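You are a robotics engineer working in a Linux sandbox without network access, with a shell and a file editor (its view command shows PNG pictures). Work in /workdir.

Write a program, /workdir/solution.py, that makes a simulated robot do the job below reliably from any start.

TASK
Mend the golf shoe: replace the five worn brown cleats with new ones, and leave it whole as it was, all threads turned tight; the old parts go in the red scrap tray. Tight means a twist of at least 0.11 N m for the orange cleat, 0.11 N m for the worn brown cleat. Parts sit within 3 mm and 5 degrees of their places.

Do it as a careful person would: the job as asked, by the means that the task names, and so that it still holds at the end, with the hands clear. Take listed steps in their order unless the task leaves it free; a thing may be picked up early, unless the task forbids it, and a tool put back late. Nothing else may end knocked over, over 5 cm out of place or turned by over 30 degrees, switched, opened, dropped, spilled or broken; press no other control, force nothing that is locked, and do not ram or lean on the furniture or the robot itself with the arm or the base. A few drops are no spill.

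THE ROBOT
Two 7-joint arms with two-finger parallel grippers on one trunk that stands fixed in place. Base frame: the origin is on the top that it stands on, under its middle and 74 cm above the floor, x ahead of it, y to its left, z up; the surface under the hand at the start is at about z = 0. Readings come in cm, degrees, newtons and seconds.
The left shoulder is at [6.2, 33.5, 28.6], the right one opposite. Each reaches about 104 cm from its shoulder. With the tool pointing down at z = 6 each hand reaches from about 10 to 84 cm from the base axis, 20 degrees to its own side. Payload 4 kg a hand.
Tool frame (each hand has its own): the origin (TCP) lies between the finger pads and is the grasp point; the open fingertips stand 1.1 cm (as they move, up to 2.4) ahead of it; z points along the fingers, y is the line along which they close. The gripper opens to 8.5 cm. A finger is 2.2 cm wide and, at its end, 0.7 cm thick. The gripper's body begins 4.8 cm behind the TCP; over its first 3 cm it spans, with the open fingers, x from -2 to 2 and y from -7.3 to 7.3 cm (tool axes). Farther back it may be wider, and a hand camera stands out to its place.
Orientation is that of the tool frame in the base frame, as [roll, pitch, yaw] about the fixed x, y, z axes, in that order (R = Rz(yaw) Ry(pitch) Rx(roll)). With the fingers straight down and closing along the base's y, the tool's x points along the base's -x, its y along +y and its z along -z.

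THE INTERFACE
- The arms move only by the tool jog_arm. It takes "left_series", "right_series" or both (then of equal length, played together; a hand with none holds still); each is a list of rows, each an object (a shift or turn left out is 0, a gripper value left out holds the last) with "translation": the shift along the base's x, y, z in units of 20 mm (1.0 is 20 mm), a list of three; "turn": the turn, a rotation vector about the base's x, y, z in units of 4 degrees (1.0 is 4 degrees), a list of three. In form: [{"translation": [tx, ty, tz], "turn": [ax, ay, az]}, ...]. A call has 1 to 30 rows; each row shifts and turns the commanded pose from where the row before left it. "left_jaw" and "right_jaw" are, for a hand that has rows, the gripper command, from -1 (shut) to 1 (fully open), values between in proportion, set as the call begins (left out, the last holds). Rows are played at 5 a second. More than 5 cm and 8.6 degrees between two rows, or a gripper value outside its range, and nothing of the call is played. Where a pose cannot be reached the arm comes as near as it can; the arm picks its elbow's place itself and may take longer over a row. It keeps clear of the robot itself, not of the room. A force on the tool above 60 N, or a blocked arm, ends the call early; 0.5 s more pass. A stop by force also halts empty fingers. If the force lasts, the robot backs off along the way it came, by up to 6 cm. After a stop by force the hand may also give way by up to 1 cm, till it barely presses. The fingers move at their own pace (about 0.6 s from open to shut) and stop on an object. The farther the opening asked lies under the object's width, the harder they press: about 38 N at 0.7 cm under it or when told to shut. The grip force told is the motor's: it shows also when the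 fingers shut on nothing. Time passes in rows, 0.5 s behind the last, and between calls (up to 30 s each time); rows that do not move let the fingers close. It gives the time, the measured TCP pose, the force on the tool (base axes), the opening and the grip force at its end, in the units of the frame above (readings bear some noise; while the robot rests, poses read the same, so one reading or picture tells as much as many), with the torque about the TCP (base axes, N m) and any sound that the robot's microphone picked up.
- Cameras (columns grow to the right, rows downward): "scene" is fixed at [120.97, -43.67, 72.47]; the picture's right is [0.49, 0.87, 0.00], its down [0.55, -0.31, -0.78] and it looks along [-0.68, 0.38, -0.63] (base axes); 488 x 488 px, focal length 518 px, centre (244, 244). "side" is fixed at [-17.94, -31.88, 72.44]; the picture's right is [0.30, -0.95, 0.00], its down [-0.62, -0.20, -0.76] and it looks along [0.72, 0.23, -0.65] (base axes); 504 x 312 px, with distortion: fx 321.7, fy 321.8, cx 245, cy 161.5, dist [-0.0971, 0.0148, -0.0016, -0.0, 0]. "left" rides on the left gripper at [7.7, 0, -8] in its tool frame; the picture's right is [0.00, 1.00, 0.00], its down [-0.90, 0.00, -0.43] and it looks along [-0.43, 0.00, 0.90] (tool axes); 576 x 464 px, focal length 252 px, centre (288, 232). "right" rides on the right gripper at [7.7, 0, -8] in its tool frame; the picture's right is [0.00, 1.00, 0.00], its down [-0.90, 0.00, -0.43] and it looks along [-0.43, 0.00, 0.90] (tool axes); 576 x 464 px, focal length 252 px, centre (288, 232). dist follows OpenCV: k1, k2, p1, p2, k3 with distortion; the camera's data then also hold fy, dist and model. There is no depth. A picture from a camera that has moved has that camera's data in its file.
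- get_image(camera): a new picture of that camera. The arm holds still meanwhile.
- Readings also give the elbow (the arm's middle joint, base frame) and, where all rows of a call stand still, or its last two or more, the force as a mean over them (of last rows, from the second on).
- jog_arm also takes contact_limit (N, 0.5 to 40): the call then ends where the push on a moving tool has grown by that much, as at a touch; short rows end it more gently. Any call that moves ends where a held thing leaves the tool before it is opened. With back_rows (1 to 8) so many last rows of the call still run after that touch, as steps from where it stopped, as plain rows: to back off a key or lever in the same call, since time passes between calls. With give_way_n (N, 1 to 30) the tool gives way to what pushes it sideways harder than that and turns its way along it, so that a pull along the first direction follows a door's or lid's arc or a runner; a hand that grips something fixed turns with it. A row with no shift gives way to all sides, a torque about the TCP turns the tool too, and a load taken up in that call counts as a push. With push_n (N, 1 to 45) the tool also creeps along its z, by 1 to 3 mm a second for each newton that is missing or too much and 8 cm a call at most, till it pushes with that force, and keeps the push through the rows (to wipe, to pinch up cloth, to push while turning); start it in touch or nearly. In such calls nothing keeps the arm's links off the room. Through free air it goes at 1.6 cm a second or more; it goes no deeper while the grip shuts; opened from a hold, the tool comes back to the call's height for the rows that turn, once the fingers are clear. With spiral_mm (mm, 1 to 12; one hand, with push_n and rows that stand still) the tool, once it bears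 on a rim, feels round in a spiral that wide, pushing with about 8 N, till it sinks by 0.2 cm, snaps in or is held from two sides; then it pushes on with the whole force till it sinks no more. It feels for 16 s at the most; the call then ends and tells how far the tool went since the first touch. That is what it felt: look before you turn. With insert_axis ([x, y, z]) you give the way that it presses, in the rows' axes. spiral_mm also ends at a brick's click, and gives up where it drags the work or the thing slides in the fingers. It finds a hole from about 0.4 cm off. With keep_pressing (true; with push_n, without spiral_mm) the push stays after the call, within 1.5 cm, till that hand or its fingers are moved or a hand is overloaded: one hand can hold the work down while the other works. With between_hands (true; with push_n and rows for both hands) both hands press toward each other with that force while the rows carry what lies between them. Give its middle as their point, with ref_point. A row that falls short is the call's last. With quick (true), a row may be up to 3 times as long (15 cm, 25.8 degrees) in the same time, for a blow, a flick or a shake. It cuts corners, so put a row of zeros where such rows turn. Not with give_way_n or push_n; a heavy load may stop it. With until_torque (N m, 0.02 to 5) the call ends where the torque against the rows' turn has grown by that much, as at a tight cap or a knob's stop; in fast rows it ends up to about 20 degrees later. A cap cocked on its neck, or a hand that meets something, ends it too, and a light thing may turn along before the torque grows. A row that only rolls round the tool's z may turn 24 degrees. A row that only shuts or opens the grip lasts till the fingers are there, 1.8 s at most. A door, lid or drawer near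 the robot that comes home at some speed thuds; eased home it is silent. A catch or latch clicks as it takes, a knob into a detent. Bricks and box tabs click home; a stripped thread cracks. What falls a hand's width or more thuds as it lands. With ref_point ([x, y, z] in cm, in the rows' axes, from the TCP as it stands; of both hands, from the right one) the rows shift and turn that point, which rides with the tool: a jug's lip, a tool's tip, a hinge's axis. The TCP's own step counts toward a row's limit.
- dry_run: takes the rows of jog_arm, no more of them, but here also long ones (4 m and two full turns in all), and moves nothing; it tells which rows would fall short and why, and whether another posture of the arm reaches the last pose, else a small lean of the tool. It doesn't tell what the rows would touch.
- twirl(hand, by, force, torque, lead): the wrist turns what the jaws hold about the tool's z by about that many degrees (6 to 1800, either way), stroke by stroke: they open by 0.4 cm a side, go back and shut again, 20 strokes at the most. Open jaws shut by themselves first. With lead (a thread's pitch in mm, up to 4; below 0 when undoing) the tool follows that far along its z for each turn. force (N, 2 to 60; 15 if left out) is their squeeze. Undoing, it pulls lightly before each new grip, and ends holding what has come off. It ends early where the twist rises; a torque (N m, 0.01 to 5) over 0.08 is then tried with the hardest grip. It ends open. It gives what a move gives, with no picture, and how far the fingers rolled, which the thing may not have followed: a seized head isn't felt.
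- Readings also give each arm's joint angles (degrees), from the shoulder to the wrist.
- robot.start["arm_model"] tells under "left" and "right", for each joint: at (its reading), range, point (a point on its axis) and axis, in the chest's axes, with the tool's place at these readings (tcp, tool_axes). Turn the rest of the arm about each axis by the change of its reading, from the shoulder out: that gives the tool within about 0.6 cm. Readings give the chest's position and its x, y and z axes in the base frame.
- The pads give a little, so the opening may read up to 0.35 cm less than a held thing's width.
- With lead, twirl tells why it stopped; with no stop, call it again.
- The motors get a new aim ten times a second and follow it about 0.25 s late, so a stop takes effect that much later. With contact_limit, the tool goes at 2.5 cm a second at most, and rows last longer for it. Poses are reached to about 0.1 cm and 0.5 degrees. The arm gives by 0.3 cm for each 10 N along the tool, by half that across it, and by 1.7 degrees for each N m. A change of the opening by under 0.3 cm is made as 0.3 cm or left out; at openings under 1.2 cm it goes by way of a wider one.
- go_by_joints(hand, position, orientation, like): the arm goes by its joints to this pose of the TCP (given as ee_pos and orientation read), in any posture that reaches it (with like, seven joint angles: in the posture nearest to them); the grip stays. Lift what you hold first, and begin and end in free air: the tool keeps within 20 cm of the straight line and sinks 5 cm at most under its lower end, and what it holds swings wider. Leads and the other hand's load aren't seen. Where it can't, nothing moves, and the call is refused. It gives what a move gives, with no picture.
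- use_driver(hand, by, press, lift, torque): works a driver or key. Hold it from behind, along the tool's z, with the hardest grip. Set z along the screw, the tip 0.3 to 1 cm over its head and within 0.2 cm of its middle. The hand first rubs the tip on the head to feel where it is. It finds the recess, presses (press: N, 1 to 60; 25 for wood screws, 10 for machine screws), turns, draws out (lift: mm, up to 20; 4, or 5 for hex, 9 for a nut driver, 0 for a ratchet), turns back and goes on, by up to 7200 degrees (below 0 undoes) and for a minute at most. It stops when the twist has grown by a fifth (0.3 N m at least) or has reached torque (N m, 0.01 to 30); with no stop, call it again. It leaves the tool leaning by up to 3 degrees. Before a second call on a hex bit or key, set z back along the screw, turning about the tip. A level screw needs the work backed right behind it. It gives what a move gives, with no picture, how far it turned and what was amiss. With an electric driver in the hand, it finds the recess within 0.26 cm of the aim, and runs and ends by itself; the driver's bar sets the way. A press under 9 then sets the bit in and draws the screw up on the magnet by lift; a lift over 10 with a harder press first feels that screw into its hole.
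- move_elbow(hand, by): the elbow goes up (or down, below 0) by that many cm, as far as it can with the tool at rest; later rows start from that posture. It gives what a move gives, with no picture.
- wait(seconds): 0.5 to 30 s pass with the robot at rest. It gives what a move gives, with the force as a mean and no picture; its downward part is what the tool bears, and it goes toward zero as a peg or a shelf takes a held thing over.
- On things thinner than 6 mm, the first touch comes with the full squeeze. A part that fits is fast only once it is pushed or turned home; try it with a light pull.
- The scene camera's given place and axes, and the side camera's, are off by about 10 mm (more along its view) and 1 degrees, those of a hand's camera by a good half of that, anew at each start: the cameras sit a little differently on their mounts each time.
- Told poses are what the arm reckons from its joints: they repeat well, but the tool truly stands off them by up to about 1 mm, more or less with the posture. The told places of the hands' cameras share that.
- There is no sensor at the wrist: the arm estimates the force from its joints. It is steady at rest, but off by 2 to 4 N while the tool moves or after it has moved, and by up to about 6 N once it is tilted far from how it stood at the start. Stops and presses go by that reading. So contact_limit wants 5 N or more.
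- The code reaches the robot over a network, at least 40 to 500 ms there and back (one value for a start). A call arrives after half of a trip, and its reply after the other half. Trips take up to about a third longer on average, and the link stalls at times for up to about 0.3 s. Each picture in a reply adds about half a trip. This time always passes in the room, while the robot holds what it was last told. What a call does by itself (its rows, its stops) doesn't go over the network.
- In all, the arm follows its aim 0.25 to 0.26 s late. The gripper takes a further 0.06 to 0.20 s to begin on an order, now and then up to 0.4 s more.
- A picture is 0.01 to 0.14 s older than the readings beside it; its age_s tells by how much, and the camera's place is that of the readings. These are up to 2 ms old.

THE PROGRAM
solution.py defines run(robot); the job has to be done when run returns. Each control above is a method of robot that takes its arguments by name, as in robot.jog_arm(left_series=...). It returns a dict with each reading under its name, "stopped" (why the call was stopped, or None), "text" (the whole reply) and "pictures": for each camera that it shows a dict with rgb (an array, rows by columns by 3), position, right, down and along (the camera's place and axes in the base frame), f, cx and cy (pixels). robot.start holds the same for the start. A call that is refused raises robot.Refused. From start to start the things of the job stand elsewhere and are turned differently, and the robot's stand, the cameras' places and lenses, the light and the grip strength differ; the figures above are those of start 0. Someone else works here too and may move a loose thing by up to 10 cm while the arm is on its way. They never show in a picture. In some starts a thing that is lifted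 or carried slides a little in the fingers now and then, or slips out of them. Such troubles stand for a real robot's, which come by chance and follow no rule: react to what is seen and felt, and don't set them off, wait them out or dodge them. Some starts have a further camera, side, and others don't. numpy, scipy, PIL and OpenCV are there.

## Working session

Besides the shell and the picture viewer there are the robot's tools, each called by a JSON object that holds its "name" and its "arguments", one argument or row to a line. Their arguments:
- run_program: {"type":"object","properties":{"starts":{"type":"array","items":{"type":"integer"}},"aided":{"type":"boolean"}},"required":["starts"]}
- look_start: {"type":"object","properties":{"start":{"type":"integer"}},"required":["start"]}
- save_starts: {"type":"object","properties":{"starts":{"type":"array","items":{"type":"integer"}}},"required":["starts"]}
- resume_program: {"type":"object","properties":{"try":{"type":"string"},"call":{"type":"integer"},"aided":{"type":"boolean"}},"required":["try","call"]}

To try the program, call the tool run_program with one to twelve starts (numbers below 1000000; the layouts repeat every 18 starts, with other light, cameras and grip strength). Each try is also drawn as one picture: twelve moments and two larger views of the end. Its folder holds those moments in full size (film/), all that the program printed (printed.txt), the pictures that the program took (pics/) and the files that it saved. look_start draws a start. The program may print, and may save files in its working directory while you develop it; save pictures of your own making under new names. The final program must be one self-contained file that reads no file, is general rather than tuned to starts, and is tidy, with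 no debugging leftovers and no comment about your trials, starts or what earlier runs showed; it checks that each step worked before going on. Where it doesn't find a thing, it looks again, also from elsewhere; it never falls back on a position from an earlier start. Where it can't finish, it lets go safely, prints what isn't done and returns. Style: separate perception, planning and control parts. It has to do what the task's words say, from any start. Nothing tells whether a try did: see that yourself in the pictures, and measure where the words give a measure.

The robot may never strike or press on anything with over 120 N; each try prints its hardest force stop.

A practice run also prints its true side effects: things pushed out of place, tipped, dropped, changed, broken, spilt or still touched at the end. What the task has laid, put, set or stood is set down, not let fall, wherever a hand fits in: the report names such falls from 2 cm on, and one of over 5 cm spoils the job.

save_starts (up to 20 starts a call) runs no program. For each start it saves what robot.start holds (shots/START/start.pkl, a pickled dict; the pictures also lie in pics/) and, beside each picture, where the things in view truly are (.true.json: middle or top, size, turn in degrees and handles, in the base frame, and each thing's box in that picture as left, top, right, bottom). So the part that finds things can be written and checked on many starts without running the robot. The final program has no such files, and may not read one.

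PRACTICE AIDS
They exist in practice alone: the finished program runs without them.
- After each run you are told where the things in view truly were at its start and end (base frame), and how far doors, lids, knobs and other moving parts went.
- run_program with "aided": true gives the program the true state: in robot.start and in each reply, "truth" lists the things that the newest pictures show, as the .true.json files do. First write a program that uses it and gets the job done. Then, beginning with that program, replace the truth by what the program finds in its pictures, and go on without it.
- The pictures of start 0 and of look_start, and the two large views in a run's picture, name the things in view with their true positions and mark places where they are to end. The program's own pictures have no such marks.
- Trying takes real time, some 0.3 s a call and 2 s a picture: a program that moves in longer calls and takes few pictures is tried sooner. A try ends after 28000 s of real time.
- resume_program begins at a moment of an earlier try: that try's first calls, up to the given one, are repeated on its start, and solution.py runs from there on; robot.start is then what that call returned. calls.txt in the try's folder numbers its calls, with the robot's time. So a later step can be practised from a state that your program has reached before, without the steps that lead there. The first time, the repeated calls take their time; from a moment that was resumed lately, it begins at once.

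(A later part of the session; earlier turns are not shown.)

```bash
cd /workdir && cat dev/p1_*.py dev/p2_*.py
```

```text
"""Mend a golf shoe: swap its worn brown cleats for new orange ones.

Lengths are in cm, angles in degrees, and places in the robot's base frame.
The file has four parts: the things' shapes, perception, planning and control.
"""
import contextlib
import functools
import itertools
from dataclasses import dataclass

import cv2
import numpy as np
from scipy.optimize import least_squares, minimize
from scipy.spatial import ConvexHull
from scipy.spatial.transform import Rotation

# ======================================================================================
# Shapes of the things and of the hand
# ======================================================================================

UP = np.array([0.0, 0.0, 1.0])
NEW, WORN, EMPTY = "new", "worn", "empty"

# A cleat's origin is the middle of its head; its z points from the stem to the legs.
CLEAT_RADIUS = 1.25
HEAD_HALF = 0.45
STEM_RADIUS, STEM_LENGTH = 0.28, 0.45
THREAD_TURN, THREAD_LEAD = 270.0, 0.4
# A leg's sections (z, inner radius, outer radius, half width); a worn leg lacks the last.
LEG = [(-0.29, 0.64, 1.18, 0.34), (0.19, 0.64, 1.18, 0.28), (0.45, 0.8, 1.2, 0.08)]
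# The stem, the disc and the hub, each as two circles (radius, z).
BODY = [[(STEM_RADIUS, -0.9), (STEM_RADIUS, -0.4)], [(1.09, -0.36), (1.09, -0.29)], [(0.75, -0.29), (0.53, 0.26)]]

# The shoe's origin is on the table under the middle of its sole; its x points to the toe.
SOLE_HEIGHT = 12.5
SOCKETS = np.array([(-11.2, -2.2), (-11.2, 2.2), (2.0, -3.1), (2.0, 3.1),
                    (7.5, -3.2), (7.5, 3.2), (12.4, 0.0)])
SOLE_HALF_WIDTHS = [(-14.5, 0.9), (-13.6, 2.9), (-11.6, 4.1), (-1.5, 4.5), (3.0, 5.3),
                    (8.0, 5.5), (12.2, 4.1), (14.4, 2.3), (15.1, 0.7)]

TRAY_SIZE, TRAY_WALL, TRAY_FLOOR = (15.0, 12.0, 3.0), 0.5, 0.4
HOLDER_SIZE = (16.0, 10.4, 1.8)
# The leaflet's origin is the middle of its lower edge; its face leans back along y.
LEAFLET_WIDTH, LEAFLET_HEIGHT, LEAFLET_LEAN, LEAFLET_FOOT = 42.0, 26.5, 13.4, 19.3

# The hand, in its tool frame.
FINGER_TIP, FINGER_HALF_WIDTH = 2.35, 1.1
FULL_GAP, WORK_GAP, NARROW_GAP = 8.5, 3.6, 3.2
CAMERA_PLACE = np.array([7.7, 0.0, -8.0])
SIGHT = np.array([-0.3007, 0.0, 0.9537])  # a line of sight just clear of the fingers
WRIST_BACK, UPPER_ARM, FOREARM = 30.95, 42.08, 31.43


def unit(v):
    return np.asarray(v, float) / np.linalg.norm(v)


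def wrap(angle, period=360.0):
    return (angle + period / 2) % period - period / 2


def turn_about(rotvec):
    return Rotation.from_rotvec(rotvec, degrees=True).as_matrix()


def rotation_vector(matrix):
    return Rotation.from_matrix(matrix).as_rotvec(degrees=True)


def turn_z(angle):
    c, s = np.cos(np.radians(angle)), np.sin(np.radians(angle))
    return np.array([[c, -s, 0.0], [s, c, 0.0], [0.0, 0.0, 1.0]])


def azimuth(v):
    return float(np.degrees(np.arctan2(v[1], v[0])))


def angle_between(a, b):
    return float(np.degrees(np.arccos(np.clip(unit(a) @ unit(b), -1, 1))))


def turn_between(a, b):
    """The shortest turn that takes direction a to direction b."""
    hinge = np.cross(a, b)
    return turn_about(hinge * angle_between(a, b) / max(np.linalg.norm(hinge), 1e-9))


def corners(xs, ys, zs):
    return np.array(list(itertools.product(xs, ys, zs)), float)


def ring(radius, z, count=12):
    a = np.linspace(0, 2 * np.pi, count, endpoint=False)
    return np.c_[radius * np.cos(a), radius * np.sin(a), np.full(count, z)]


@dataclass
class Pose:
    """A place and axes; it maps points of its own frame into the base frame."""
    p: np.ndarray
    R: np.ndarray

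    @staticmethod
    def flat(x, y, yaw, z=0.0):
        return Pose(np.array([x, y, z], float), turn_z(yaw))

    def __call__(self, points):
        return np.asarray(points, float) @ self.R.T + self.p

    def __matmul__(self, other):
        return Pose(self(other.p), self.R @ other.R)

    def local(self, points):
        return (np.asarray(points, float) - self.p) @ self.R

    def inverse(self):
        return Pose(-self.p @ self.R, self.R.T)

    def shifted(self, by):
        return Pose(self.p + by, self.R)

    @property
    def axis(self):
        return self.R[:, 2]

    @property
    def yaw(self):
        return azimuth(self.R[:, 0])


class Solid:
    """A convex obstacle."""

    def __init__(self, points, margin=0.0):
        self.planes = np.unique(ConvexHull(points).equations.round(4), axis=0)
        self.planes[:, 3] -= margin
        self.middle = points.mean(0)
        self.radius = np.linalg.norm(points - self.middle, axis=1).max() + margin

    def distance(self, points):
        """Below 0 inside; outside, at most the true distance."""
        return (points @ self.planes[:, :3].T + self.planes[:, 3]).max(-1)

    def entry(self, eye, rays):
        """How far along each ray the solid begins; infinite where the ray misses it."""
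        slope = rays @ self.planes[:, :3].T
        reach = -(self.planes[:, :3] @ eye + self.planes[:, 3]) / np.where(slope == 0, 1e-9, slope)
        first, last = np.where(slope < 0, reach, 0).max(-1), np.where(slope >= 0, reach, np.inf).min(-1)
        return np.where(first < last, first, np.inf)


class Trouble(Exception):
    """A step did not work."""


class Unfinished(Exception):
    """The job cannot be finished."""

# ======================================================================================
# Perception
# ======================================================================================

TABLE_COLOUR = np.array([96.0, 120.0, 148.0], np.float32)


def ramp(x, low, high):
    return np.clip((x - low) / (high - low), 0, 1)


def balance(rgb):
    """Takes out a camera's colour cast and exposure by the blue of the table."""
    image = rgb.astype(np.float32)
    sample = image[::3, ::3].reshape(-1, 3) + 1
    sample = sample[(sample[:, 1] > 45) & (sample[:, 2] > sample[:, 1])]
    if len(sample) < 400:
        return image
    blueness = np.log(sample[:, 2] / sample[:, 0])
    table = sample[blueness > max(0.17, 0.65 * np.percentile(blueness, 90))]
    return image * (TABLE_COLOUR / np.median(table, axis=0)) if len(table) > 400 else image


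def colour_map(image, name):
    """How much each pixel has of a named colour, from 0 to 1."""
    r, g, b = cv2.split(image)
    warmth, redness, yellowness = (r - b) / (r + b + 20), (r - g) / (r + g + 20), (g - b) / (r + 10)
    if name == "white":
        return ramp(np.minimum(r, g), 125, 165) * ramp(abs(warmth), 0.2, 0.12)
    if name == "blue":
        return ramp(warmth, -0.09, -0.15) * ramp(b, 70, 100) * ramp(b, 215, 185)
    if name == "red":
        return ramp(redness, 0.2, 0.35) * ramp(yellowness, 0.095, 0.06)
    if name == "orange":
        return ramp(warmth, 0.15, 0.45) * ramp(redness, 0.12, 0.22) * (1 - colour_map(image, "red"))
    if name == "brown":
        return ramp(warmth, 0.04, 0.12) * ramp(redness, 0.24, 0.15) * ramp(b, 170, 120)
    if name == "black":
        return ramp(warmth, -0.13, -0.07) * ramp(warmth, 0.45, 0.15) * ramp(np.maximum(r, b), 120, 75)
    raise ValueError(name)


def hand_parts(gap):
    """The hand as convex parts, each a set of points in the tool frame."""
    inner, tip = gap / 2, FINGER_TIP - 1.25 * ramp(gap, 3.0, FULL_GAP) ** 2
    width = (-FINGER_HALF_WIDTH, FINGER_HALF_WIDTH)
    parts = []
    for side in (-1, 1):
        mirror = np.array([1, side, 1])
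        parts.append(corners(width, (inner, inner + 0.75), (tip - 3.8, tip)) * mirror)
        parts.append(corners(width, (inner + 0.7, inner + 1.4), (tip - 3.8, tip - 0.7)) * mirror)
        parts.append(np.r_[corners((-1.9, 1.9), (inner, inner + 2.4), [tip - 3.9]),
                           corners((-1.9, 1.9), (0.6, max(6.6, inner + 3.1)), (-7.5, -9.3))] * mirror)
    parts.append(corners((-2, 2), (-3.8, 3.8), (-10, -4.8)))
    parts.append(np.r_[ring(3.9, -10), ring(3.9, -26)])
    parts.append(corners((-5.7, -3), (-1.6, 1.6), (-12.5, -8.7)))
    parts.append(np.r_[corners((6.3, 9.8), (-1.4, 1.4), (-12, -8.3)), corners([3.5], (-1, 1), [-13.2])])
    parts.append(corners((3.5, 8.0), (-4.7, 4.7), (-17.8, -14)))
    return parts


def in_sight(solids, eye, points, allowance=0.7):
    """For each point, whether no solid begins more than the allowance in front of it."""
    span = np.linalg.norm(points - eye, axis=-1)
    rays = (points - eye) / span[..., None]
    return np.min([solid.entry(eye, rays) for solid in solids] + [span], axis=0) > span - allowance


def told_pose(picture):
    axes = np.column_stack([picture[k] for k in ("right", "down", "along")])
    return Pose(np.array(picture["position"], float), Rotation.from_matrix(axes).as_matrix())


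class Mount:
    """How a camera truly sits against its told pose, and where in that pose's frame its hand's tool is."""

    def __init__(self, tool=None):
        self.tool, self.error, self.known = tool, np.zeros(6), False

    def correction(self):
        return Pose(self.error[:3], turn_about(self.error[3:]))


class View:
    """A picture with its camera. Those of a hand's camera also know the tool and the fingers."""

    def __init__(self, picture, mount=None, gap=None):
        self.image = balance(picture["rgb"])
        self.height, self.width = self.image.shape[:2]
        self.told, self.mount, self.gap = told_pose(picture), mount or Mount(), gap
        self.tool = self.told @ mount.tool if mount else None
        self.focal = np.array([picture["f"], picture.get("fy", picture["f"])], float)
        self.centre = np.array([picture["cx"], picture["cy"]], float) - 0.5
        self.distortion = np.array(picture.get("dist", np.zeros(5)), float)
        self.maps = {}
        self.update()

    def update(self):
        """Follows a new estimate of the mount."""
        self.camera = self.told @ self.mount.correction()
        hidden = np.zeros((self.height, self.width), np.uint8)
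        if self.tool is not None:
            for part in hand_parts(self.gap)[:7]:
                outline = cv2.convexHull(np.int32(self.project(self.tool(part))))
                cv2.fillConvexPoly(hidden, outline, 1)
            hidden = cv2.dilate(hidden, np.ones((5, 5) if self.mount.known else (31, 31)))
        self.free = 1 - hidden.astype(np.float32)

    def colour(self, name):
        if name not in self.maps:
            self.maps[name] = colour_map(self.image, name)
        return self.maps[name]

    def project(self, points, camera=None):
        q = (camera or self.camera).local(points)
        xy = np.clip(q[..., :2] / np.maximum(q[..., 2:], 1e-3), -20, 20)
        if self.distortion.any():
            k1, k2, p1, p2, k3 = self.distortion
            x, y = xy[..., 0], xy[..., 1]
            r2 = np.minimum(x * x + y * y, 2.0)
            gain = 1 + r2 * (k1 + r2 * (k2 + r2 * k3))
            xy = np.stack([x * gain + 2 * p1 * x * y + p2 * (r2 + 2 * x * x),
                           y * gain + 2 * p2 * x * y + p1 * (r2 + 2 * y * y)], -1)
        return xy * self.focal + self.centre

    def scale(self, point):
        """Pixels to the cm at a point."""
        return self.focal[0] / max(self.camera.local(point)[2], 1e-3)

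    def sample(self, image, points):
        uv = self.project(points).astype(np.float32)
        rows = uv.reshape(-1, uv.shape[-2] if uv.ndim > 1 else 1, 2)
        return cv2.remap(image, rows, None, cv2.INTER_LINEAR).reshape(uv.shape[:-1])

    def sees(self, points, solids=()):
        """1 for the points in the picture that neither the fingers nor the solids hide, else 0."""
        return self.sample(self.free, points) * in_sight(solids, self.camera.p, points)


# ---- Large things: found by templates of where their colour is and is not -------------

@dataclass
class Template:
    colour: str
    points: np.ndarray
    weights: np.ndarray
    period: float
    body: Solid = None
    front: tuple = (0, 0, 1)

    def telling(self, eye):
        """Leaves out all points if the eye is behind the thing, else those beside it that are in line with it."""
        if self.body is None:
            return float(eye @ self.front > 0)
        return (self.weights > 0) | np.isinf(self.body.entry(eye, self.points - eye))


def flat_template(colour, outline, z, period, spots=()):
    """A flat top: its colour within the outline, but not just outside it or at the spots."""
    grid = corners(np.arange(-18, 18.1, 0.5), np.arange(-9, 9.1, 0.5), [z])
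    depth = np.array([cv2.pointPolygonTest(np.float32(outline), (x, y), True) for x, y, _ in grid])
    to_spot = np.array([min((np.hypot(*(q[:2] - s)) for s in spots), default=9) for q in grid])
    groups = [((depth > 0.1) & (to_spot > 1.6), 1.0), ((depth < -0.1) & (depth > -1.7), -0.5 if len(spots) else -1.0),
              (to_spot < 1.0, -0.5)]
    weights = sum(weight * inside / max(inside.sum(), 1) for inside, weight in groups)
    return Template(colour, grid[weights != 0], weights[weights != 0], period)


def box_template(colour, size):
    """A box: its colour on top, but not around its top or its foot."""
    outline = np.array([(-1, -1), (1, -1), (1, 1), (-1, 1)]) * size[:2] / 2
    top = flat_template(colour, outline, size[2], 180)
    around = top.weights < 0
    weights = np.where(around, 0.7 * top.weights, top.weights)
    body = Solid(np.vstack([np.c_[outline, np.full(4, z)] for z in (0, size[2])]))
    return Template(colour, np.r_[top.points, top.points[around] * (1, 1, 0)], np.r_[weights, weights[around]], 180, body)


def leaflet_template():
    """The white face, and what is not white: beside it, in front of it and over it."""
    half = LEAFLET_WIDTH / 2

    def on_face(xs, zs):
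        points = corners(xs, [0], zs)
        points[:, 1] = points[:, 2] * LEAFLET_LEAN / LEAFLET_HEIGHT
        return points

    across, levels = np.arange(1 - half, half, 1.0), [0.7, 3, 9, 16, 23, 25.7]
    groups = [(on_face(across, levels[:2]), 0.5), (on_face(across, levels[2:]), 0.5),
              (on_face([-half - 2.5, -half - 1, half + 1, half + 2.5], levels[:4]), -0.35),
              (corners(across, [-2.0, -0.8], [0]), -0.45), (on_face(across, [28.0]), -0.2)]
    return Template("white", np.vstack([g for g, _ in groups]),
                    np.concatenate([np.full(len(g), w / len(g)) for g, w in groups]), 360,
                    front=(0, -LEAFLET_HEIGHT, LEAFLET_LEAN))


SOLE_OUTLINE = SOLE_HALF_WIDTHS + [(x, -y) for x, y in SOLE_HALF_WIDTHS[::-1]]
SHOE = flat_template("white", SOLE_OUTLINE, SOLE_HEIGHT + 0.2, 360, SOCKETS)
TRAY = box_template("red", TRAY_SIZE)
HOLDER = box_template("white", HOLDER_SIZE)
LEAFLET = leaflet_template()


def evidence(views, colour, points, solids=(), telling=lambda view: 1.0):
    """From -0.5 where the views lack the colour to 0.5 where they all have it; and how well each point is seen."""
    total, count = 0.0, 0.0
    for view in views:
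        seen = view.sees(points, solids) * telling(view)
        total = total + seen * (view.sample(view.colour(colour), points) - 0.5)
        count = count + seen
    return total / np.maximum(count, 1), np.minimum(count, 1)


def agreement(views, template, pose, solids=()):
    """The share of the template that the views show, and how well that share fits (1 is perfect)."""
    amounts, seen = evidence(views, template.colour, pose(template.points), solids,
                             lambda view: template.telling(pose.local(view.camera.p)))
    parts = (template.weights > 0, template.weights < 0)
    shares = [abs(seen[part] @ template.weights[part]) for part in parts]
    fit = sum(amounts[part] @ template.weights[part] / max(share, 0.4) for part, share in zip(parts, shares))
    return min(shares), float(fit)


def locate(views, template, around, within, solids=(), step=0.75):
    """Where the template fits the views best, and how well."""
    margin = np.linalg.norm(template.points[:, :2], axis=1).max()
    pad, reach = int(margin / step) + 2, int(within / step)
    line = np.arange(-reach - pad, reach + pad + 1) * step
    x, y = np.meshgrid(around[0] + line, around[1] + line)
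    levels = {z: np.float32(evidence(views, template.colour, np.dstack([x, y, np.full_like(x, z)]), solids)[0])
              for z in np.unique(template.points[:, 2])}
    found = []
    for yaw in np.arange(0, template.period, 6.0):
        cells = np.int32(np.round((template.points @ turn_z(yaw).T)[:, :2] / step)) + pad
        score = 0
        for z, level in levels.items():
            here = template.points[:, 2] == z
            kernel = np.zeros((2 * pad + 1, 2 * pad + 1), np.float32)
            np.add.at(kernel, (cells[here, 1], cells[here, 0]), template.weights[here])
            score = score + cv2.matchTemplate(level, kernel, cv2.TM_CCORR)
        _, top, _, (i, j) = cv2.minMaxLoc(score)
        found.append((top, (x[0, i + pad], y[j + pad, 0], yaw)))

    def refined(guess):
        simplex = guess + np.r_[np.zeros((1, 3)), np.diag([0.6, 0.6, 3.0])]
        return minimize(lambda g: -agreement(views, template, Pose.flat(*g), solids)[1], guess, method="Nelder-Mead",
                        options={"initial_simplex": simplex, "xatol": 0.03, "fatol": 1e-4})

    best = np.array(max(found)[1])
    fit = min((refined(best + (0, 0, turn)) for turn in ((0, 90) if template.body else (0,))), key=lambda f: f.fun)
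    return Pose.flat(*fit.x), -fit.fun
```

```bash
cd /workdir && cat dev/p7_*.py
```

```text
class Hand:
    """What one arm does with the cleats. A step that does not work raises Trouble."""
    SHUT, FIRM = 0.0, 2.0  # the openings to ask for a hard grip on a cleat, and for a gentler one
    TIGHT = 0.15  # N m

    def __init__(self, robot, side, layout):
        self.arm, self.layout = Arm(robot, side), layout
        self.reach = self.arm.reach
        self.kind, self.held = None, None  # the cleat in the fingers, and its pose in the tool frame
        self.shoe = None  # the shoe's pose as this arm measures it
        self.let_go_at, self.dropped = None, False

    # ---- Moving and looking

    def space(self, but=None, gap=None):
        return Space(self.reach, self.layout.solids(but), gap or self.arm.gap, self.held is not None, self.layout.ground)

    def holds_by_rim(self):
        return abs(self.arm.gap - 2 * CLEAT_RADIUS + 0.07) < 0.17

    def check(self, stopped=None):
        """Raises Trouble if the cleat has left the fingers or the move was stopped."""
        if self.held is not None and stopped:
            self.arm.jog([{}] * 3)
        if self.held is not None and self.arm.gap < 0.3:
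            self.layout.watched.add(self.kind)
            self.empty()
            self.dropped = True
            raise Trouble("the cleat has slipped out of the fingers")
        if stopped:
            raise Trouble(f"the arm was stopped: {stopped}")

    def empty(self):
        self.let_go_at = self.arm.pose(self.held.p)
        self.kind, self.held = None, None

    def open(self, gap=WORK_GAP):
        if abs(self.arm.gap - gap) > 0.2:
            self.arm.set_gap(gap)

    def travel(self, goal):
        """Goes to a pose by a clear way; False if there is none."""
        for route in itertools.islice(self.space().routes(self.arm.pose, goal), 3):
            if self.arm.can_follow(route):
                self.check(self.arm.follow(route, 3.0 if self.held is not None else 4.0))
                self.arm.raise_elbow()
                return self.arm.is_at(goal)
        return False

    def travel_to_any(self, plans, pose_of, purpose):
        for plan in itertools.islice(plans, 5):
            if self.travel(pose_of(plan)):
                return plan
        raise Trouble(f"no way to {purpose}")

    def load_solids(self):
        return [] if self.held is None else [Solid(self.arm.pose(self.held.p) + corners(*[(-1.6, 1.6)] * 3))]

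    def look(self):
        view = self.arm.picture()
        self.layout.notice(view, self.load_solids())
        return view

    def look_at(self, target, distance, others=(), steepness=0.6):
        """A view of the target, from another side than the other views if possible; None if there is none."""
        eyes = [view.camera.p for view in others]
        for pose in itertools.islice(self.space(target).viewpoints(target, distance, self.arm.pose, eyes, steepness), 4):
            if self.travel(pose):
                return self.look()
        return None

    def back_off(self, distance):
        """Draws the hand back along the fingers or upward, whichever leaves more room."""
        space, now = self.space(self.arm.pose((0, 0, FINGER_TIP))), self.arm.pose
        ways = [[self.reach.within(p) for p in straight(now, now.shifted(distance * way))] for way in (-now.axis, UP)]
        self.arm.follow(max(ways, key=lambda way: min(space.clearance(p) for p in way)), contact_limit=15)

    def park(self):
        """Goes to this arm's own side, high up."""
        shoulder = self.reach.shoulder
        place = shoulder + turn_z(np.sign(shoulder[1]) * 45) @ (30, 0, 10)
        rolls = (np.clip(self.reach.roll(self.arm.pose), -120, 120), 0)
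        self.travel_to_any(rolls, lambda roll: Pose(place, tool_axes(self.reach.heading(place, roll))), "park the arm")

    def recover(self):
        """Gets the hand clear after a step that did not work."""
        if self.held is None:
            self.open(NARROW_GAP if self.arm.gap < NARROW_GAP + 0.2 else WORK_GAP)
        if self.space().clearance(self.arm.pose) < 1:
            self.back_off(APPROACH)
        if self.arm.is_wound_up():
            self.back_off(max(40 - self.arm.pose.p[2], 1))
            place = self.reach.shoulder + turn_z(azimuth(self.arm.pose.p - self.reach.shoulder)) @ (45, 0, 14)
            self.arm.unwind(Pose(place, tool_axes(self.reach.heading(place))))
        self.look()
        if self.dropped:
            self.dropped = False
            self.look_at(self.let_go_at * (1, 1, 0), 36)
            self.look_at(self.layout.shoe((0, 0, SOLE_HEIGHT)), 28)

    def study_sole(self):
        """Looks at the sole from several sides, which also calibrates the camera; gives the views."""
        views = []
        for _ in range(2):
            for x, distance in ((0, 30), (6, 20), (6, 22), (-9, 19), (3, 26), (7, 17)):
                view = self.look_at(self.layout.shoe((x, 0, SOLE_HEIGHT)), distance, views)
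                views += [view] if view else []
            with contextlib.suppress(Trouble):
                shoe, misfit = calibrate(views, calibrate(views, self.layout.shoe)[0])
                if misfit < 1.0:
                    self.shoe = shoe
                    self.layout.set_shoe(shoe)
                    return views
        raise Trouble("the sole's sockets could not be measured")

    # ---- Loose cleats

    def examine(self, sighting):
        """The pose of a loose cleat."""
        self.open()
        views = []
        for distance in (19, 18, 21):
            view = self.look_at(sighting.p, distance, views)
            if view is None:
                break
            views.append(view)
            if len(views) > 1:
                cleat, match = find_cleat(views[-2:], sighting.p, sighting.kind, self.layout.furniture())
                if match > 0.8:
                    return self.layout.settled(cleat, sum(unit(cleat.p - v.camera.p) for v in views[-2:]))
                if sighting not in self.layout.loose:
                    break
        raise Trouble("the cleat could not be made out where it was seen")

    def aim(self, cleat, kind):
        """How far a cleat now is from where it was, if the camera can see that place."""
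        if self.space(cleat.p).share_in_sight(self.arm.pose, cleat.p) < 0.6:
            return np.zeros(3)
        view = self.arm.picture()
        seen, match = find_again(view, cleat, kind, self.layout.furniture())
        if match < 0.75 or np.linalg.norm(seen.p - cleat.p) > 0.9:
            raise Trouble("the cleat has moved")
        return (seen.p - cleat.p) * (1, 1, 0)

    def pick(self, cleat, kind, grasps, gap):
        self.open(gap)
        grasp = self.travel_to_any(grasps, lambda g: grasp_way(g)[0][0], "the cleat")
        shift = self.aim(cleat, kind)
        cleat, grasp = cleat.shifted(shift), grasp.shifted(shift)
        self.arm.follow([grasp_way(grasp)[0][0]])
        if self.arm.feel_toward(grasp.shifted(-0.3 * grasp.axis), 0.3) > 0.4:
            raise Trouble("the fingers met something on their way to the cleat")
        self.take(cleat, kind, grasp)
        self.check(self.arm.follow(grasp_way(self.arm.pose)[1]))

    def take(self, cleat, kind, grasp):
        """Closes on a cleat that lies between the fingers, and lifts it a little."""
        shift = self.aim(cleat, kind)
        self.arm.feel_toward(grasp.shifted(shift), 0.12)
        self.arm.set_gap(self.SHUT)
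        if not self.holds_by_rim():
            raise Trouble("the fingers did not close on the cleat's rim")
        held = self.arm.pose.inverse() @ cleat.shifted(shift)
        self.kind, self.held = kind, Pose(held.p * (1, 0, 1), held.R)
        self.layout.forget(cleat.p)
        self.check(self.arm.shift(LIFT * UP, 0.3))

    def set_down(self, taker=None):
        """Stands the held cleat on a bare place and opens the fingers; gives the regrip that would follow."""
        places = plan_staging(self.space(), self.layout, self.held, self.arm.pose, taker)
        place = self.travel_to_any(places, lambda p: regrip_at(*p, self.held).release.shifted(1.5 * UP), "a bare place")
        self.look()
        plan = regrip_at(*place, self.held)
        if self.space().room(plan.release)[1] < 0.3:
            raise Trouble("the place for the cleat is no longer bare")
        self.check(self.arm.follow([plan.release.shifted(0.7 * UP)]))
        self.lay_down(plan.release.shifted(-0.6 * UP), 1.0)
        return plan

    def lay_down(self, lowest, leeway):
        """Lowers the held cleat till it rests, at most the leeway above the lowest pose, and lets go."""
        short = self.arm.feel_toward(lowest, 0.12, leeway)
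        self.check()
        if short > leeway + 1:
            raise Trouble("something is in the way of the cleat")
        self.arm.shift(0.2 * UP)
        self.layout.remember(self.kind, self.arm.pose(self.held.p))
        self.arm.set_gap(WORK_GAP)
        self.empty()

    def put_aside(self, taker=None):
        self.set_down(taker)
        self.back_off(APPROACH)

    def regrip(self):
        """Sets the new cleat down and takes it again, its stem more nearly ahead."""
        plan = self.set_down()
        self.check(self.arm.follow(plan.swing(), 0.5, 5.0))
        self.take(plan.cleat, NEW, plan.grasp)
        self.check(self.arm.shift(2 * UP))

    def scrap(self):
        """Lays the worn cleat in the tray."""
        layout = self.layout
        pose = self.travel_to_any(plan_scrapping(self.space(), layout, self.held), lambda p: p.shifted(4 * UP), "the tray")
        tray = layout.places["tray"]
        for height in (4.0, 0.9):
            if self.arm.feel_toward(pose.shifted(height * UP), 0.3) < 0.5:
                self.check()
                share, fit = layout.agreement(self.look(), "tray", self.load_solids())
                if layout.places["tray"] is tray and (fit > 0.45 or share < 0.1):
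                    continue
            self.check(self.arm.follow([pose.shifted(4 * UP)]))
            view = self.look_at(layout.places["tray"].p, 36)
            if view:
                layout.follow_place(view, "tray", self.load_solids(), 1.0)
            raise Trouble("the tray is not where it was")
        self.lay_down(pose.shifted(-0.7 * UP), 1.2)
        self.arm.shift(4 * UP, 1.0)

    # ---- Cleats in the sole

    def hover(self, index, angle):
        """Brings the open fingers over a socket, ready for a stroke by this angle."""
        socket = self.layout.socket(index)
        self.open(NARROW_GAP)
        over = Pose(socket + UP * (FINGER_TIP + 1.7), plan_stroke(self.space(socket), socket, angle))
        if np.linalg.norm((self.arm.pose.p - socket) * (3, 3, 1)) < FINGER_TIP + 3:
            self.check(self.arm.follow([Pose(over.p, self.arm.pose.R)] + self.reach.sweep(Pose(over.p, self.arm.pose.R), over)))
        elif not self.travel(over):
            raise Trouble("no way to the socket")
        if not self.arm.is_at(over, 0.08, 0.7):
            self.arm.follow([over])
        return over

    def grip_seated(self, index, over, opening, height=0.2):
        """Goes down from the hovering pose till the fingertips are this high over the sole, and grips."""
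        if self.arm.feel_toward(over.shifted((height - 1.7) * UP), 0.3) < 0.45:
            self.arm.set_gap(opening)
            if self.holds_by_rim():
                return
        self.layout.doubt(index)
        raise Trouble("the fingers did not close on the cleat in the sole")

    def comes_away(self, height):
        """Pulls lightly; tells whether the gripped cleat lets the tool rise clearly over this height."""
        for _ in range(6):
            self.arm.shift(0.22 * UP)
            if self.arm.pose.p[2] > height + 0.28:
                return True
            if self.arm.force[2] < -9:
                break
        return False

    def unscrew(self, index):
        """Turns a cleat out of its socket and holds it."""
        layout = self.layout
        for _ in range(5):
            self.grip_seated(index, self.hover(index, STROKE), self.SHUT)
            held = Pose(self.arm.pose.local(layout.socket(index) + UP * (HEAD_HALF + 0.1)), self.arm.pose.R.T)
            self.check(self.arm.twist(self.arm.pose.p, STROKE, THREAD_LEAD * STROKE / 360))
            if self.comes_away(self.arm.pose.p[2]):
                self.kind, self.held, layout.sockets[index] = layout.sockets[index], held, EMPTY
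                self.check(self.arm.shift(2.5 * UP))
                return
            self.open(NARROW_GAP)
        raise Trouble("the cleat does not come out of the sole")

    def start_thread(self, index):
        """Sets the held cleat into a socket and gives it its first turn; False if its thread does not take."""
        socket = self.layout.socket(index)
        axes = plan_stroke(self.space(socket), socket, -STROKE)
        over = lambda height: Pose(socket + UP * (height + HEAD_HALF + STEM_LENGTH) - axes @ self.held.p, axes)
        if not self.travel(over(2.0)):
            raise Trouble("no way to the socket")
        for feel_round in (False, True):
            if not self.seat_stem(socket, over):
                break
            height = self.arm.pose.p[2]
            if feel_round:
                self.arm.jog([{}] * 2, push_n=8, spiral_mm=4)
            self.check(self.arm.twist(self.arm.pose(self.held.p), -STROKE, push_n=8))
            if not self.comes_away(height):
                self.kind, self.held, self.layout.sockets[index] = None, None, NEW
                self.open(NARROW_GAP)
                return True
            self.check(self.arm.shift(1.5 * UP))
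            self.check(self.arm.follow(self.reach.sweep(self.arm.pose, over(2.0))))
        self.check(self.arm.follow([over(2.0)]))
        return False

    def seat_stem(self, socket, over):
        """Stands the stem on the sole till it is seen in the socket's middle; False if it is not seen upright."""
        for attempt in range(3):
            self.check(self.arm.follow([self.arm.pose.shifted(0.7 * UP)] * bool(attempt) + [over(0.6)], 0.5))
            self.arm.feel_toward(over(-0.8), 0.12, 1.2)
            self.check()
            resting = Pose(socket + UP * (HEAD_HALF + STEM_LENGTH - 0.07), self.arm.pose.R @ self.held.R)
            seen, match = find_again(self.arm.picture(), resting, NEW)
            if match < 0.75:
                return False
            self.held = Pose(self.arm.pose.local(seen.p), self.held.R)
            if np.linalg.norm((seen.p - socket)[:2]) < 0.17:
                break
        return True

    def spin(self, index):
        """How a seated new cleat is turned, from 0 to 60 degrees."""
        seat = Pose(self.layout.socket(index) + UP * HEAD_HALF, np.eye(3))
        seen, match = find_again(self.look(), seat, NEW, rise=0.2)
        if match < 0.7 or np.linalg.norm((seen.p - seat.p)[:2]) > 0.4:
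            self.layout.doubt(index)
            raise Trouble("the new cleat is not seen in its socket")
        return seen.yaw % 60

    def turn_on(self, index, over, angle, opening):
        """One clockwise stroke; gives the twist that the cleat bears at its end."""
        sink = THREAD_LEAD * angle / 360
        self.grip_seated(index, over, opening, 0.2 + sink)
        self.check(self.arm.twist(self.arm.pose.p, -angle, -sink))
        loaded = self.arm.moment[2]
        self.open(NARROW_GAP)
        return loaded - self.arm.moment[2]

    def is_tight(self, index):
        """Twists a seated cleat on: it is tight if it stays as it is under the twist."""
        for opening in (self.FIRM, self.SHUT):
            over = self.hover(index, -25)
            before = self.spin(index)
            torque = self.turn_on(index, over, 25, opening)
            self.hover(index, -25)
            if abs(wrap(self.spin(index) - before, 60)) > 7:
                return False
            if torque > self.TIGHT:
                break
        return True

    def tighten(self, index, strokes_due):
        """Turns a seated cleat on till it is tight; False if it never gets so."""
        for stroke in range(4):
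            if stroke >= strokes_due and self.is_tight(index):
                return True
            self.turn_on(index, self.hover(index, -STROKE), STROKE, self.FIRM if stroke < 2 else self.SHUT)
        return self.is_tight(index)
```

```bash
cd /workdir && cat dev/p8_*.py
```

```text
class Job:
    """The whole repair: it always takes the step that is due, so a failed one is simply tried again."""
    MAX_SETBACKS, MAX_LOOKS = 40, 30
    LEAST_FIT = {"shoe": 0.6, "leaflet": 0.45, "holder": 0.6, "tray": 0.6}
    GRASP_LEVELS = ((WORK_GAP, 0.15), (NARROW_GAP, 0.05), (NARROW_GAP, -0.3), (NARROW_GAP, -0.8))  # gap, least room

    def __init__(self, robot):
        self.robot = robot
        self.layout = Layout([shoulder_of(robot.start, side) for side in ("left", "right")])
        self.main, self.helper = (Hand(robot, side, self.layout) for side in ("right", "left"))
        self.hand = None  # the one that is at work
        self.worn_count = 0
        self.tight, self.half_in = set(), set()
        self.surveyed = self.audited = self.worn_given_up = False

    def do(self):
        setbacks = 0
        while step := self.next_step():
            try:
                step()
            except (Trouble, self.robot.Refused) as trouble:
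                print("Setback:", trouble)
                setbacks += 1
                if setbacks > self.MAX_SETBACKS:
                    raise Trouble("too many setbacks") from trouble
                if self.hand:
                    self.hand.recover()

    def next_step(self):
        layout, sockets = self.layout, self.layout.sockets
        if not self.surveyed:
            return self.survey
        if self.hand.kind:
            return self.hand_over if self.hand is self.helper else self.fit if self.hand.kind == NEW else self.hand.scrap
        if self.worn_astray() > 0 and not self.worn_given_up:
            return lambda: self.fetch(WORN)
        for index, kind in enumerate(sockets):
            if kind == NEW and index not in self.tight:
                return lambda: self.tighten(index)
        if EMPTY in sockets:
            return lambda: self.fetch(NEW)
        if WORN in sockets:
            return lambda: self.use(self.main).unscrew(sockets.index(WORN))
        return None if self.audited else self.audit

    def worn_astray(self):
        return self.worn_count - self.layout.sockets.count(WORN) - len(self.layout.scrapped())

    def use(self, hand):
        """Puts a hand to work, the other being parked."""
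        if hand is not self.hand:
            self.hand.park()
            self.hand = hand
            hand.open()
        if hand.shoe is None:
            watched, self.layout.watched = self.layout.watched, set()
            try:
                hand.study_sole()
            finally:
                self.layout.watched = watched
        self.layout.set_shoe(hand.shoe)
        return hand

    # ---- Finding things

    def survey(self):
        layout = self.layout
        if self.hand is None:
            self.choose_hands()
        self.hand.open()
        self.overlook([layout.shoe((x, y, 0)) for x, y in ((0, -22), (0, 0), (-22, 0), (0, 20), (28, 10), (28, -10))])
        shoe = self.find("shoe", SHOE, layout.overviews)
        if shoe is None:
            raise Trouble("the shoe was not found")
        layout.set_shoe(shoe)
        self.find_places(layout.overviews)
        layout.ground = 0.0
        views = self.hand.study_sole()
        for view in layout.overviews:
            view.update()
        layout.overviews += views
        self.find_places(layout.overviews)
        layout.sockets[:] = [socket_state(views, layout.socket(i)) for i in range(len(SOCKETS))]
        if None in layout.sockets or "tray" not in layout.places:
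            raise Trouble("the tray or a socket was not seen")
        self.worn_count = layout.sockets.count(WORN)
        layout.watched = {NEW}
        for view in layout.overviews:
            layout.notice(view)
        self.surveyed = True

    def choose_hands(self):
        """The arm nearer to the shoe does the work; the other one gets out of its way."""
        hands = {hand.arm.side: hand for hand in (self.main, self.helper)}
        views = [View(picture, hands[name].arm.mount, hands[name].arm.gap) if name in hands else View(picture)
                 for name, picture in self.robot.start["pictures"].items()]
        shoe, _ = max((locate([view], SHOE, (45, 0), 55) for view in views), key=lambda found: found[1])
        self.layout.set_shoe(shoe)
        self.main, self.helper = sorted(hands.values(), key=lambda hand: np.linalg.norm(hand.reach.shoulder - shoe.p))
        self.helper.park()
        self.hand = self.main

    def overlook(self, targets):
        views = [self.hand.look_at(np.array(target, float), 50) for target in targets]
        self.layout.overviews += [view for view in views if view]

    def find(self, name, template, views):
        """The pose of a large thing, if need be from further views; None if it is nowhere."""
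        layout, known = self.layout, len(self.layout.overviews)
        screens = layout.robot if name == "shoe" else layout.robot + layout.shoe_solids
        around, within = (layout.shoe((25, 0, 0)), 20) if name == "holder" else (layout.shoe.p, 45)
        for target in [None, (30, -35, 0), (75, -25, 0), (75, 25, 0), (30, 35, 0), (25, 0, 0)]:
            if target:
                self.overlook([target])
            pose, fit = locate(views + layout.overviews[known:], template, around, within + 20 * bool(target), screens)
            if fit > self.LEAST_FIT[name]:
                return pose
        return None

    def find_places(self, views):
        for name, (template, _) in self.layout.MOVABLE.items():
            pose = self.find(name, template, list(views))
            if pose:
                self.layout.set_place(name, pose)

    def search(self, kind):
        """Looks over the table, outward from the likeliest place, till a missing cleat is seen."""
        layout = self.layout
        layout.watched.add(kind)
        found = lambda: layout.strays(kind) or (kind == WORN and self.worn_astray() <= 0)
        around = self.hand.let_go_at if self.hand.let_go_at is not None else layout.shoe((20, 0, 0))
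        (left, near), (right, far) = layout.TABLE
        cells = np.r_[corners(np.arange(left, right, 2.0), np.arange(near, far, 2.0), [0.9]),
                      [layout.socket(i) + UP for i in range(len(SOCKETS))]]
        cells = cells[np.min([solid.distance(cells) for solid in layout.furniture("holder", "tray")], axis=0) > 0.8]
        cells = cells[np.argsort(np.linalg.norm((cells - around)[:, :2], axis=1))]
        for hand in (self.main, self.helper):
            self.use(hand).open()
            unseen, tried = np.ones(len(cells), bool), np.zeros(len(cells), bool)
            for _ in range(self.MAX_LOOKS):
                if found() or not (unseen & ~tried).any():
                    break
                target = cells[unseen & ~tried][0]
                view = hand.look_at(target, 30)
                tried |= np.linalg.norm(cells - target, axis=1) < 5
                if view:
                    sights = view.camera.p - cells
                    plain = (np.linalg.norm(sights, axis=1) < 50) & (sights[:, 2] > 0.5 * np.linalg.norm(sights, axis=1))
                    unseen &= ~(plain & (view.sees(cells[:, None], layout.furniture())[:, 0] > 0.9))
            if found():
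                return True
            cells = cells[unseen]
        return False

    # ---- The steps

    def fetch(self, kind):
        """Takes up a loose cleat."""
        layout = self.layout
        if not layout.strays(kind):
            if self.search(kind):
                return
            if kind == NEW:
                raise Unfinished("no further new cleat was found")
            self.worn_given_up = True
            return
        sighting = min(layout.strays(kind), key=lambda s: (s.p[2] < SOLE_HEIGHT, s.failures,
                                                           np.linalg.norm(s.p - self.hand.arm.pose.p)))
        sighting.failures += 1
        hands = [self.hand] + [hand for hand in (self.main, self.helper) if hand is not self.hand]
        hands.sort(key=lambda hand: (hand is self.helper) != (sighting.failures == 3))
        hand = self.use(hands[0])
        cleat = hand.examine(sighting)
        sighting = layout.remember(kind, cleat.p, sighting.failures)
        if (index := layout.socket_under(cleat)) is not None:
            layout.forget(cleat.p)
            layout.sockets[index] = kind
            return
        for (gap, room), taker in itertools.product(self.GRASP_LEVELS, hands):
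            if next(plan_grasps(taker.space(cleat.p, gap), cleat, kind, room), None):
                if taker is not hand:
                    cleat = self.use(taker).examine(sighting)
                taker.pick(cleat, kind, plan_grasps(taker.space(cleat.p, gap), cleat, kind, room - 0.2 * (taker is not hand)), gap)
                return
        raise Trouble("there is no room to take the cleat")

    def hand_over(self):
        self.helper.put_aside(self.main.reach)

    def fit(self):
        hand, index = self.hand, self.layout.sockets.index(EMPTY)
        if not is_square(hand.held):
            hand.regrip()
        elif hand.start_thread(index):
            self.half_in.add(index)
        else:
            hand.put_aside()
            raise Trouble("the cleat's thread did not take")

    def tighten(self, index):
        hand, strokes_due = self.use(self.main), int(index in self.half_in)
        self.half_in.discard(index)
        if hand.tighten(index, strokes_due):
            self.tight.add(index)
        else:
            hand.unscrew(index)

    def audit(self):
        """Looks the sole and the tray over once more; what is amiss then becomes the next step."""
        layout, hand = self.layout, self.use(self.main)
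        views = [hand.look_at(layout.shoe((x, 0, SOLE_HEIGHT)), 24) for x in (-6, 6)]
        for index in range(len(SOCKETS)):
            layout.sockets[index] = socket_state([v for v in views if v], layout.socket(index)) or layout.sockets[index]
        self.tight = {index for index in self.tight if layout.sockets[index] == NEW}
        layout.watched.add(WORN)
        hand.look_at(layout.places["tray"].p, 22)
        self.audited = len(self.tight) == len(SOCKETS) and (self.worn_astray() <= 0 or self.worn_given_up)

    def leave(self):
        """Lays down what is held and takes the hand clear."""
        if self.hand is None:
            return
        for step in [self.hand.recover, lambda: self.hand.kind and self.hand.put_aside()] * 2 + [self.hand.park]:
            with contextlib.suppress(Trouble, self.robot.Refused):
                step()

    def left_to_do(self):
        sockets = self.layout.sockets
        if not self.surveyed:
            return ["the whole repair"]
        counts = {"worn cleats to take out": sockets.count(WORN), "empty sockets": sockets.count(EMPTY),
                  "new cleats to tighten": sockets.count(NEW) - len(self.tight), "worn cleats not in the tray": self.worn_astray()}
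        return [f"{what}: {count}" for what, count in counts.items() if count > 0]


def run(robot):
    job = Job(robot)
    try:
        job.do()
    except (Trouble, Unfinished, robot.Refused) as reason:
        print("Stopping:", reason)
    job.leave()
    undone = job.left_to_do()
    print("Not done - " + "; ".join(undone) if undone else "Done: all cleats are new and tight, the worn ones are in the tray.")
```

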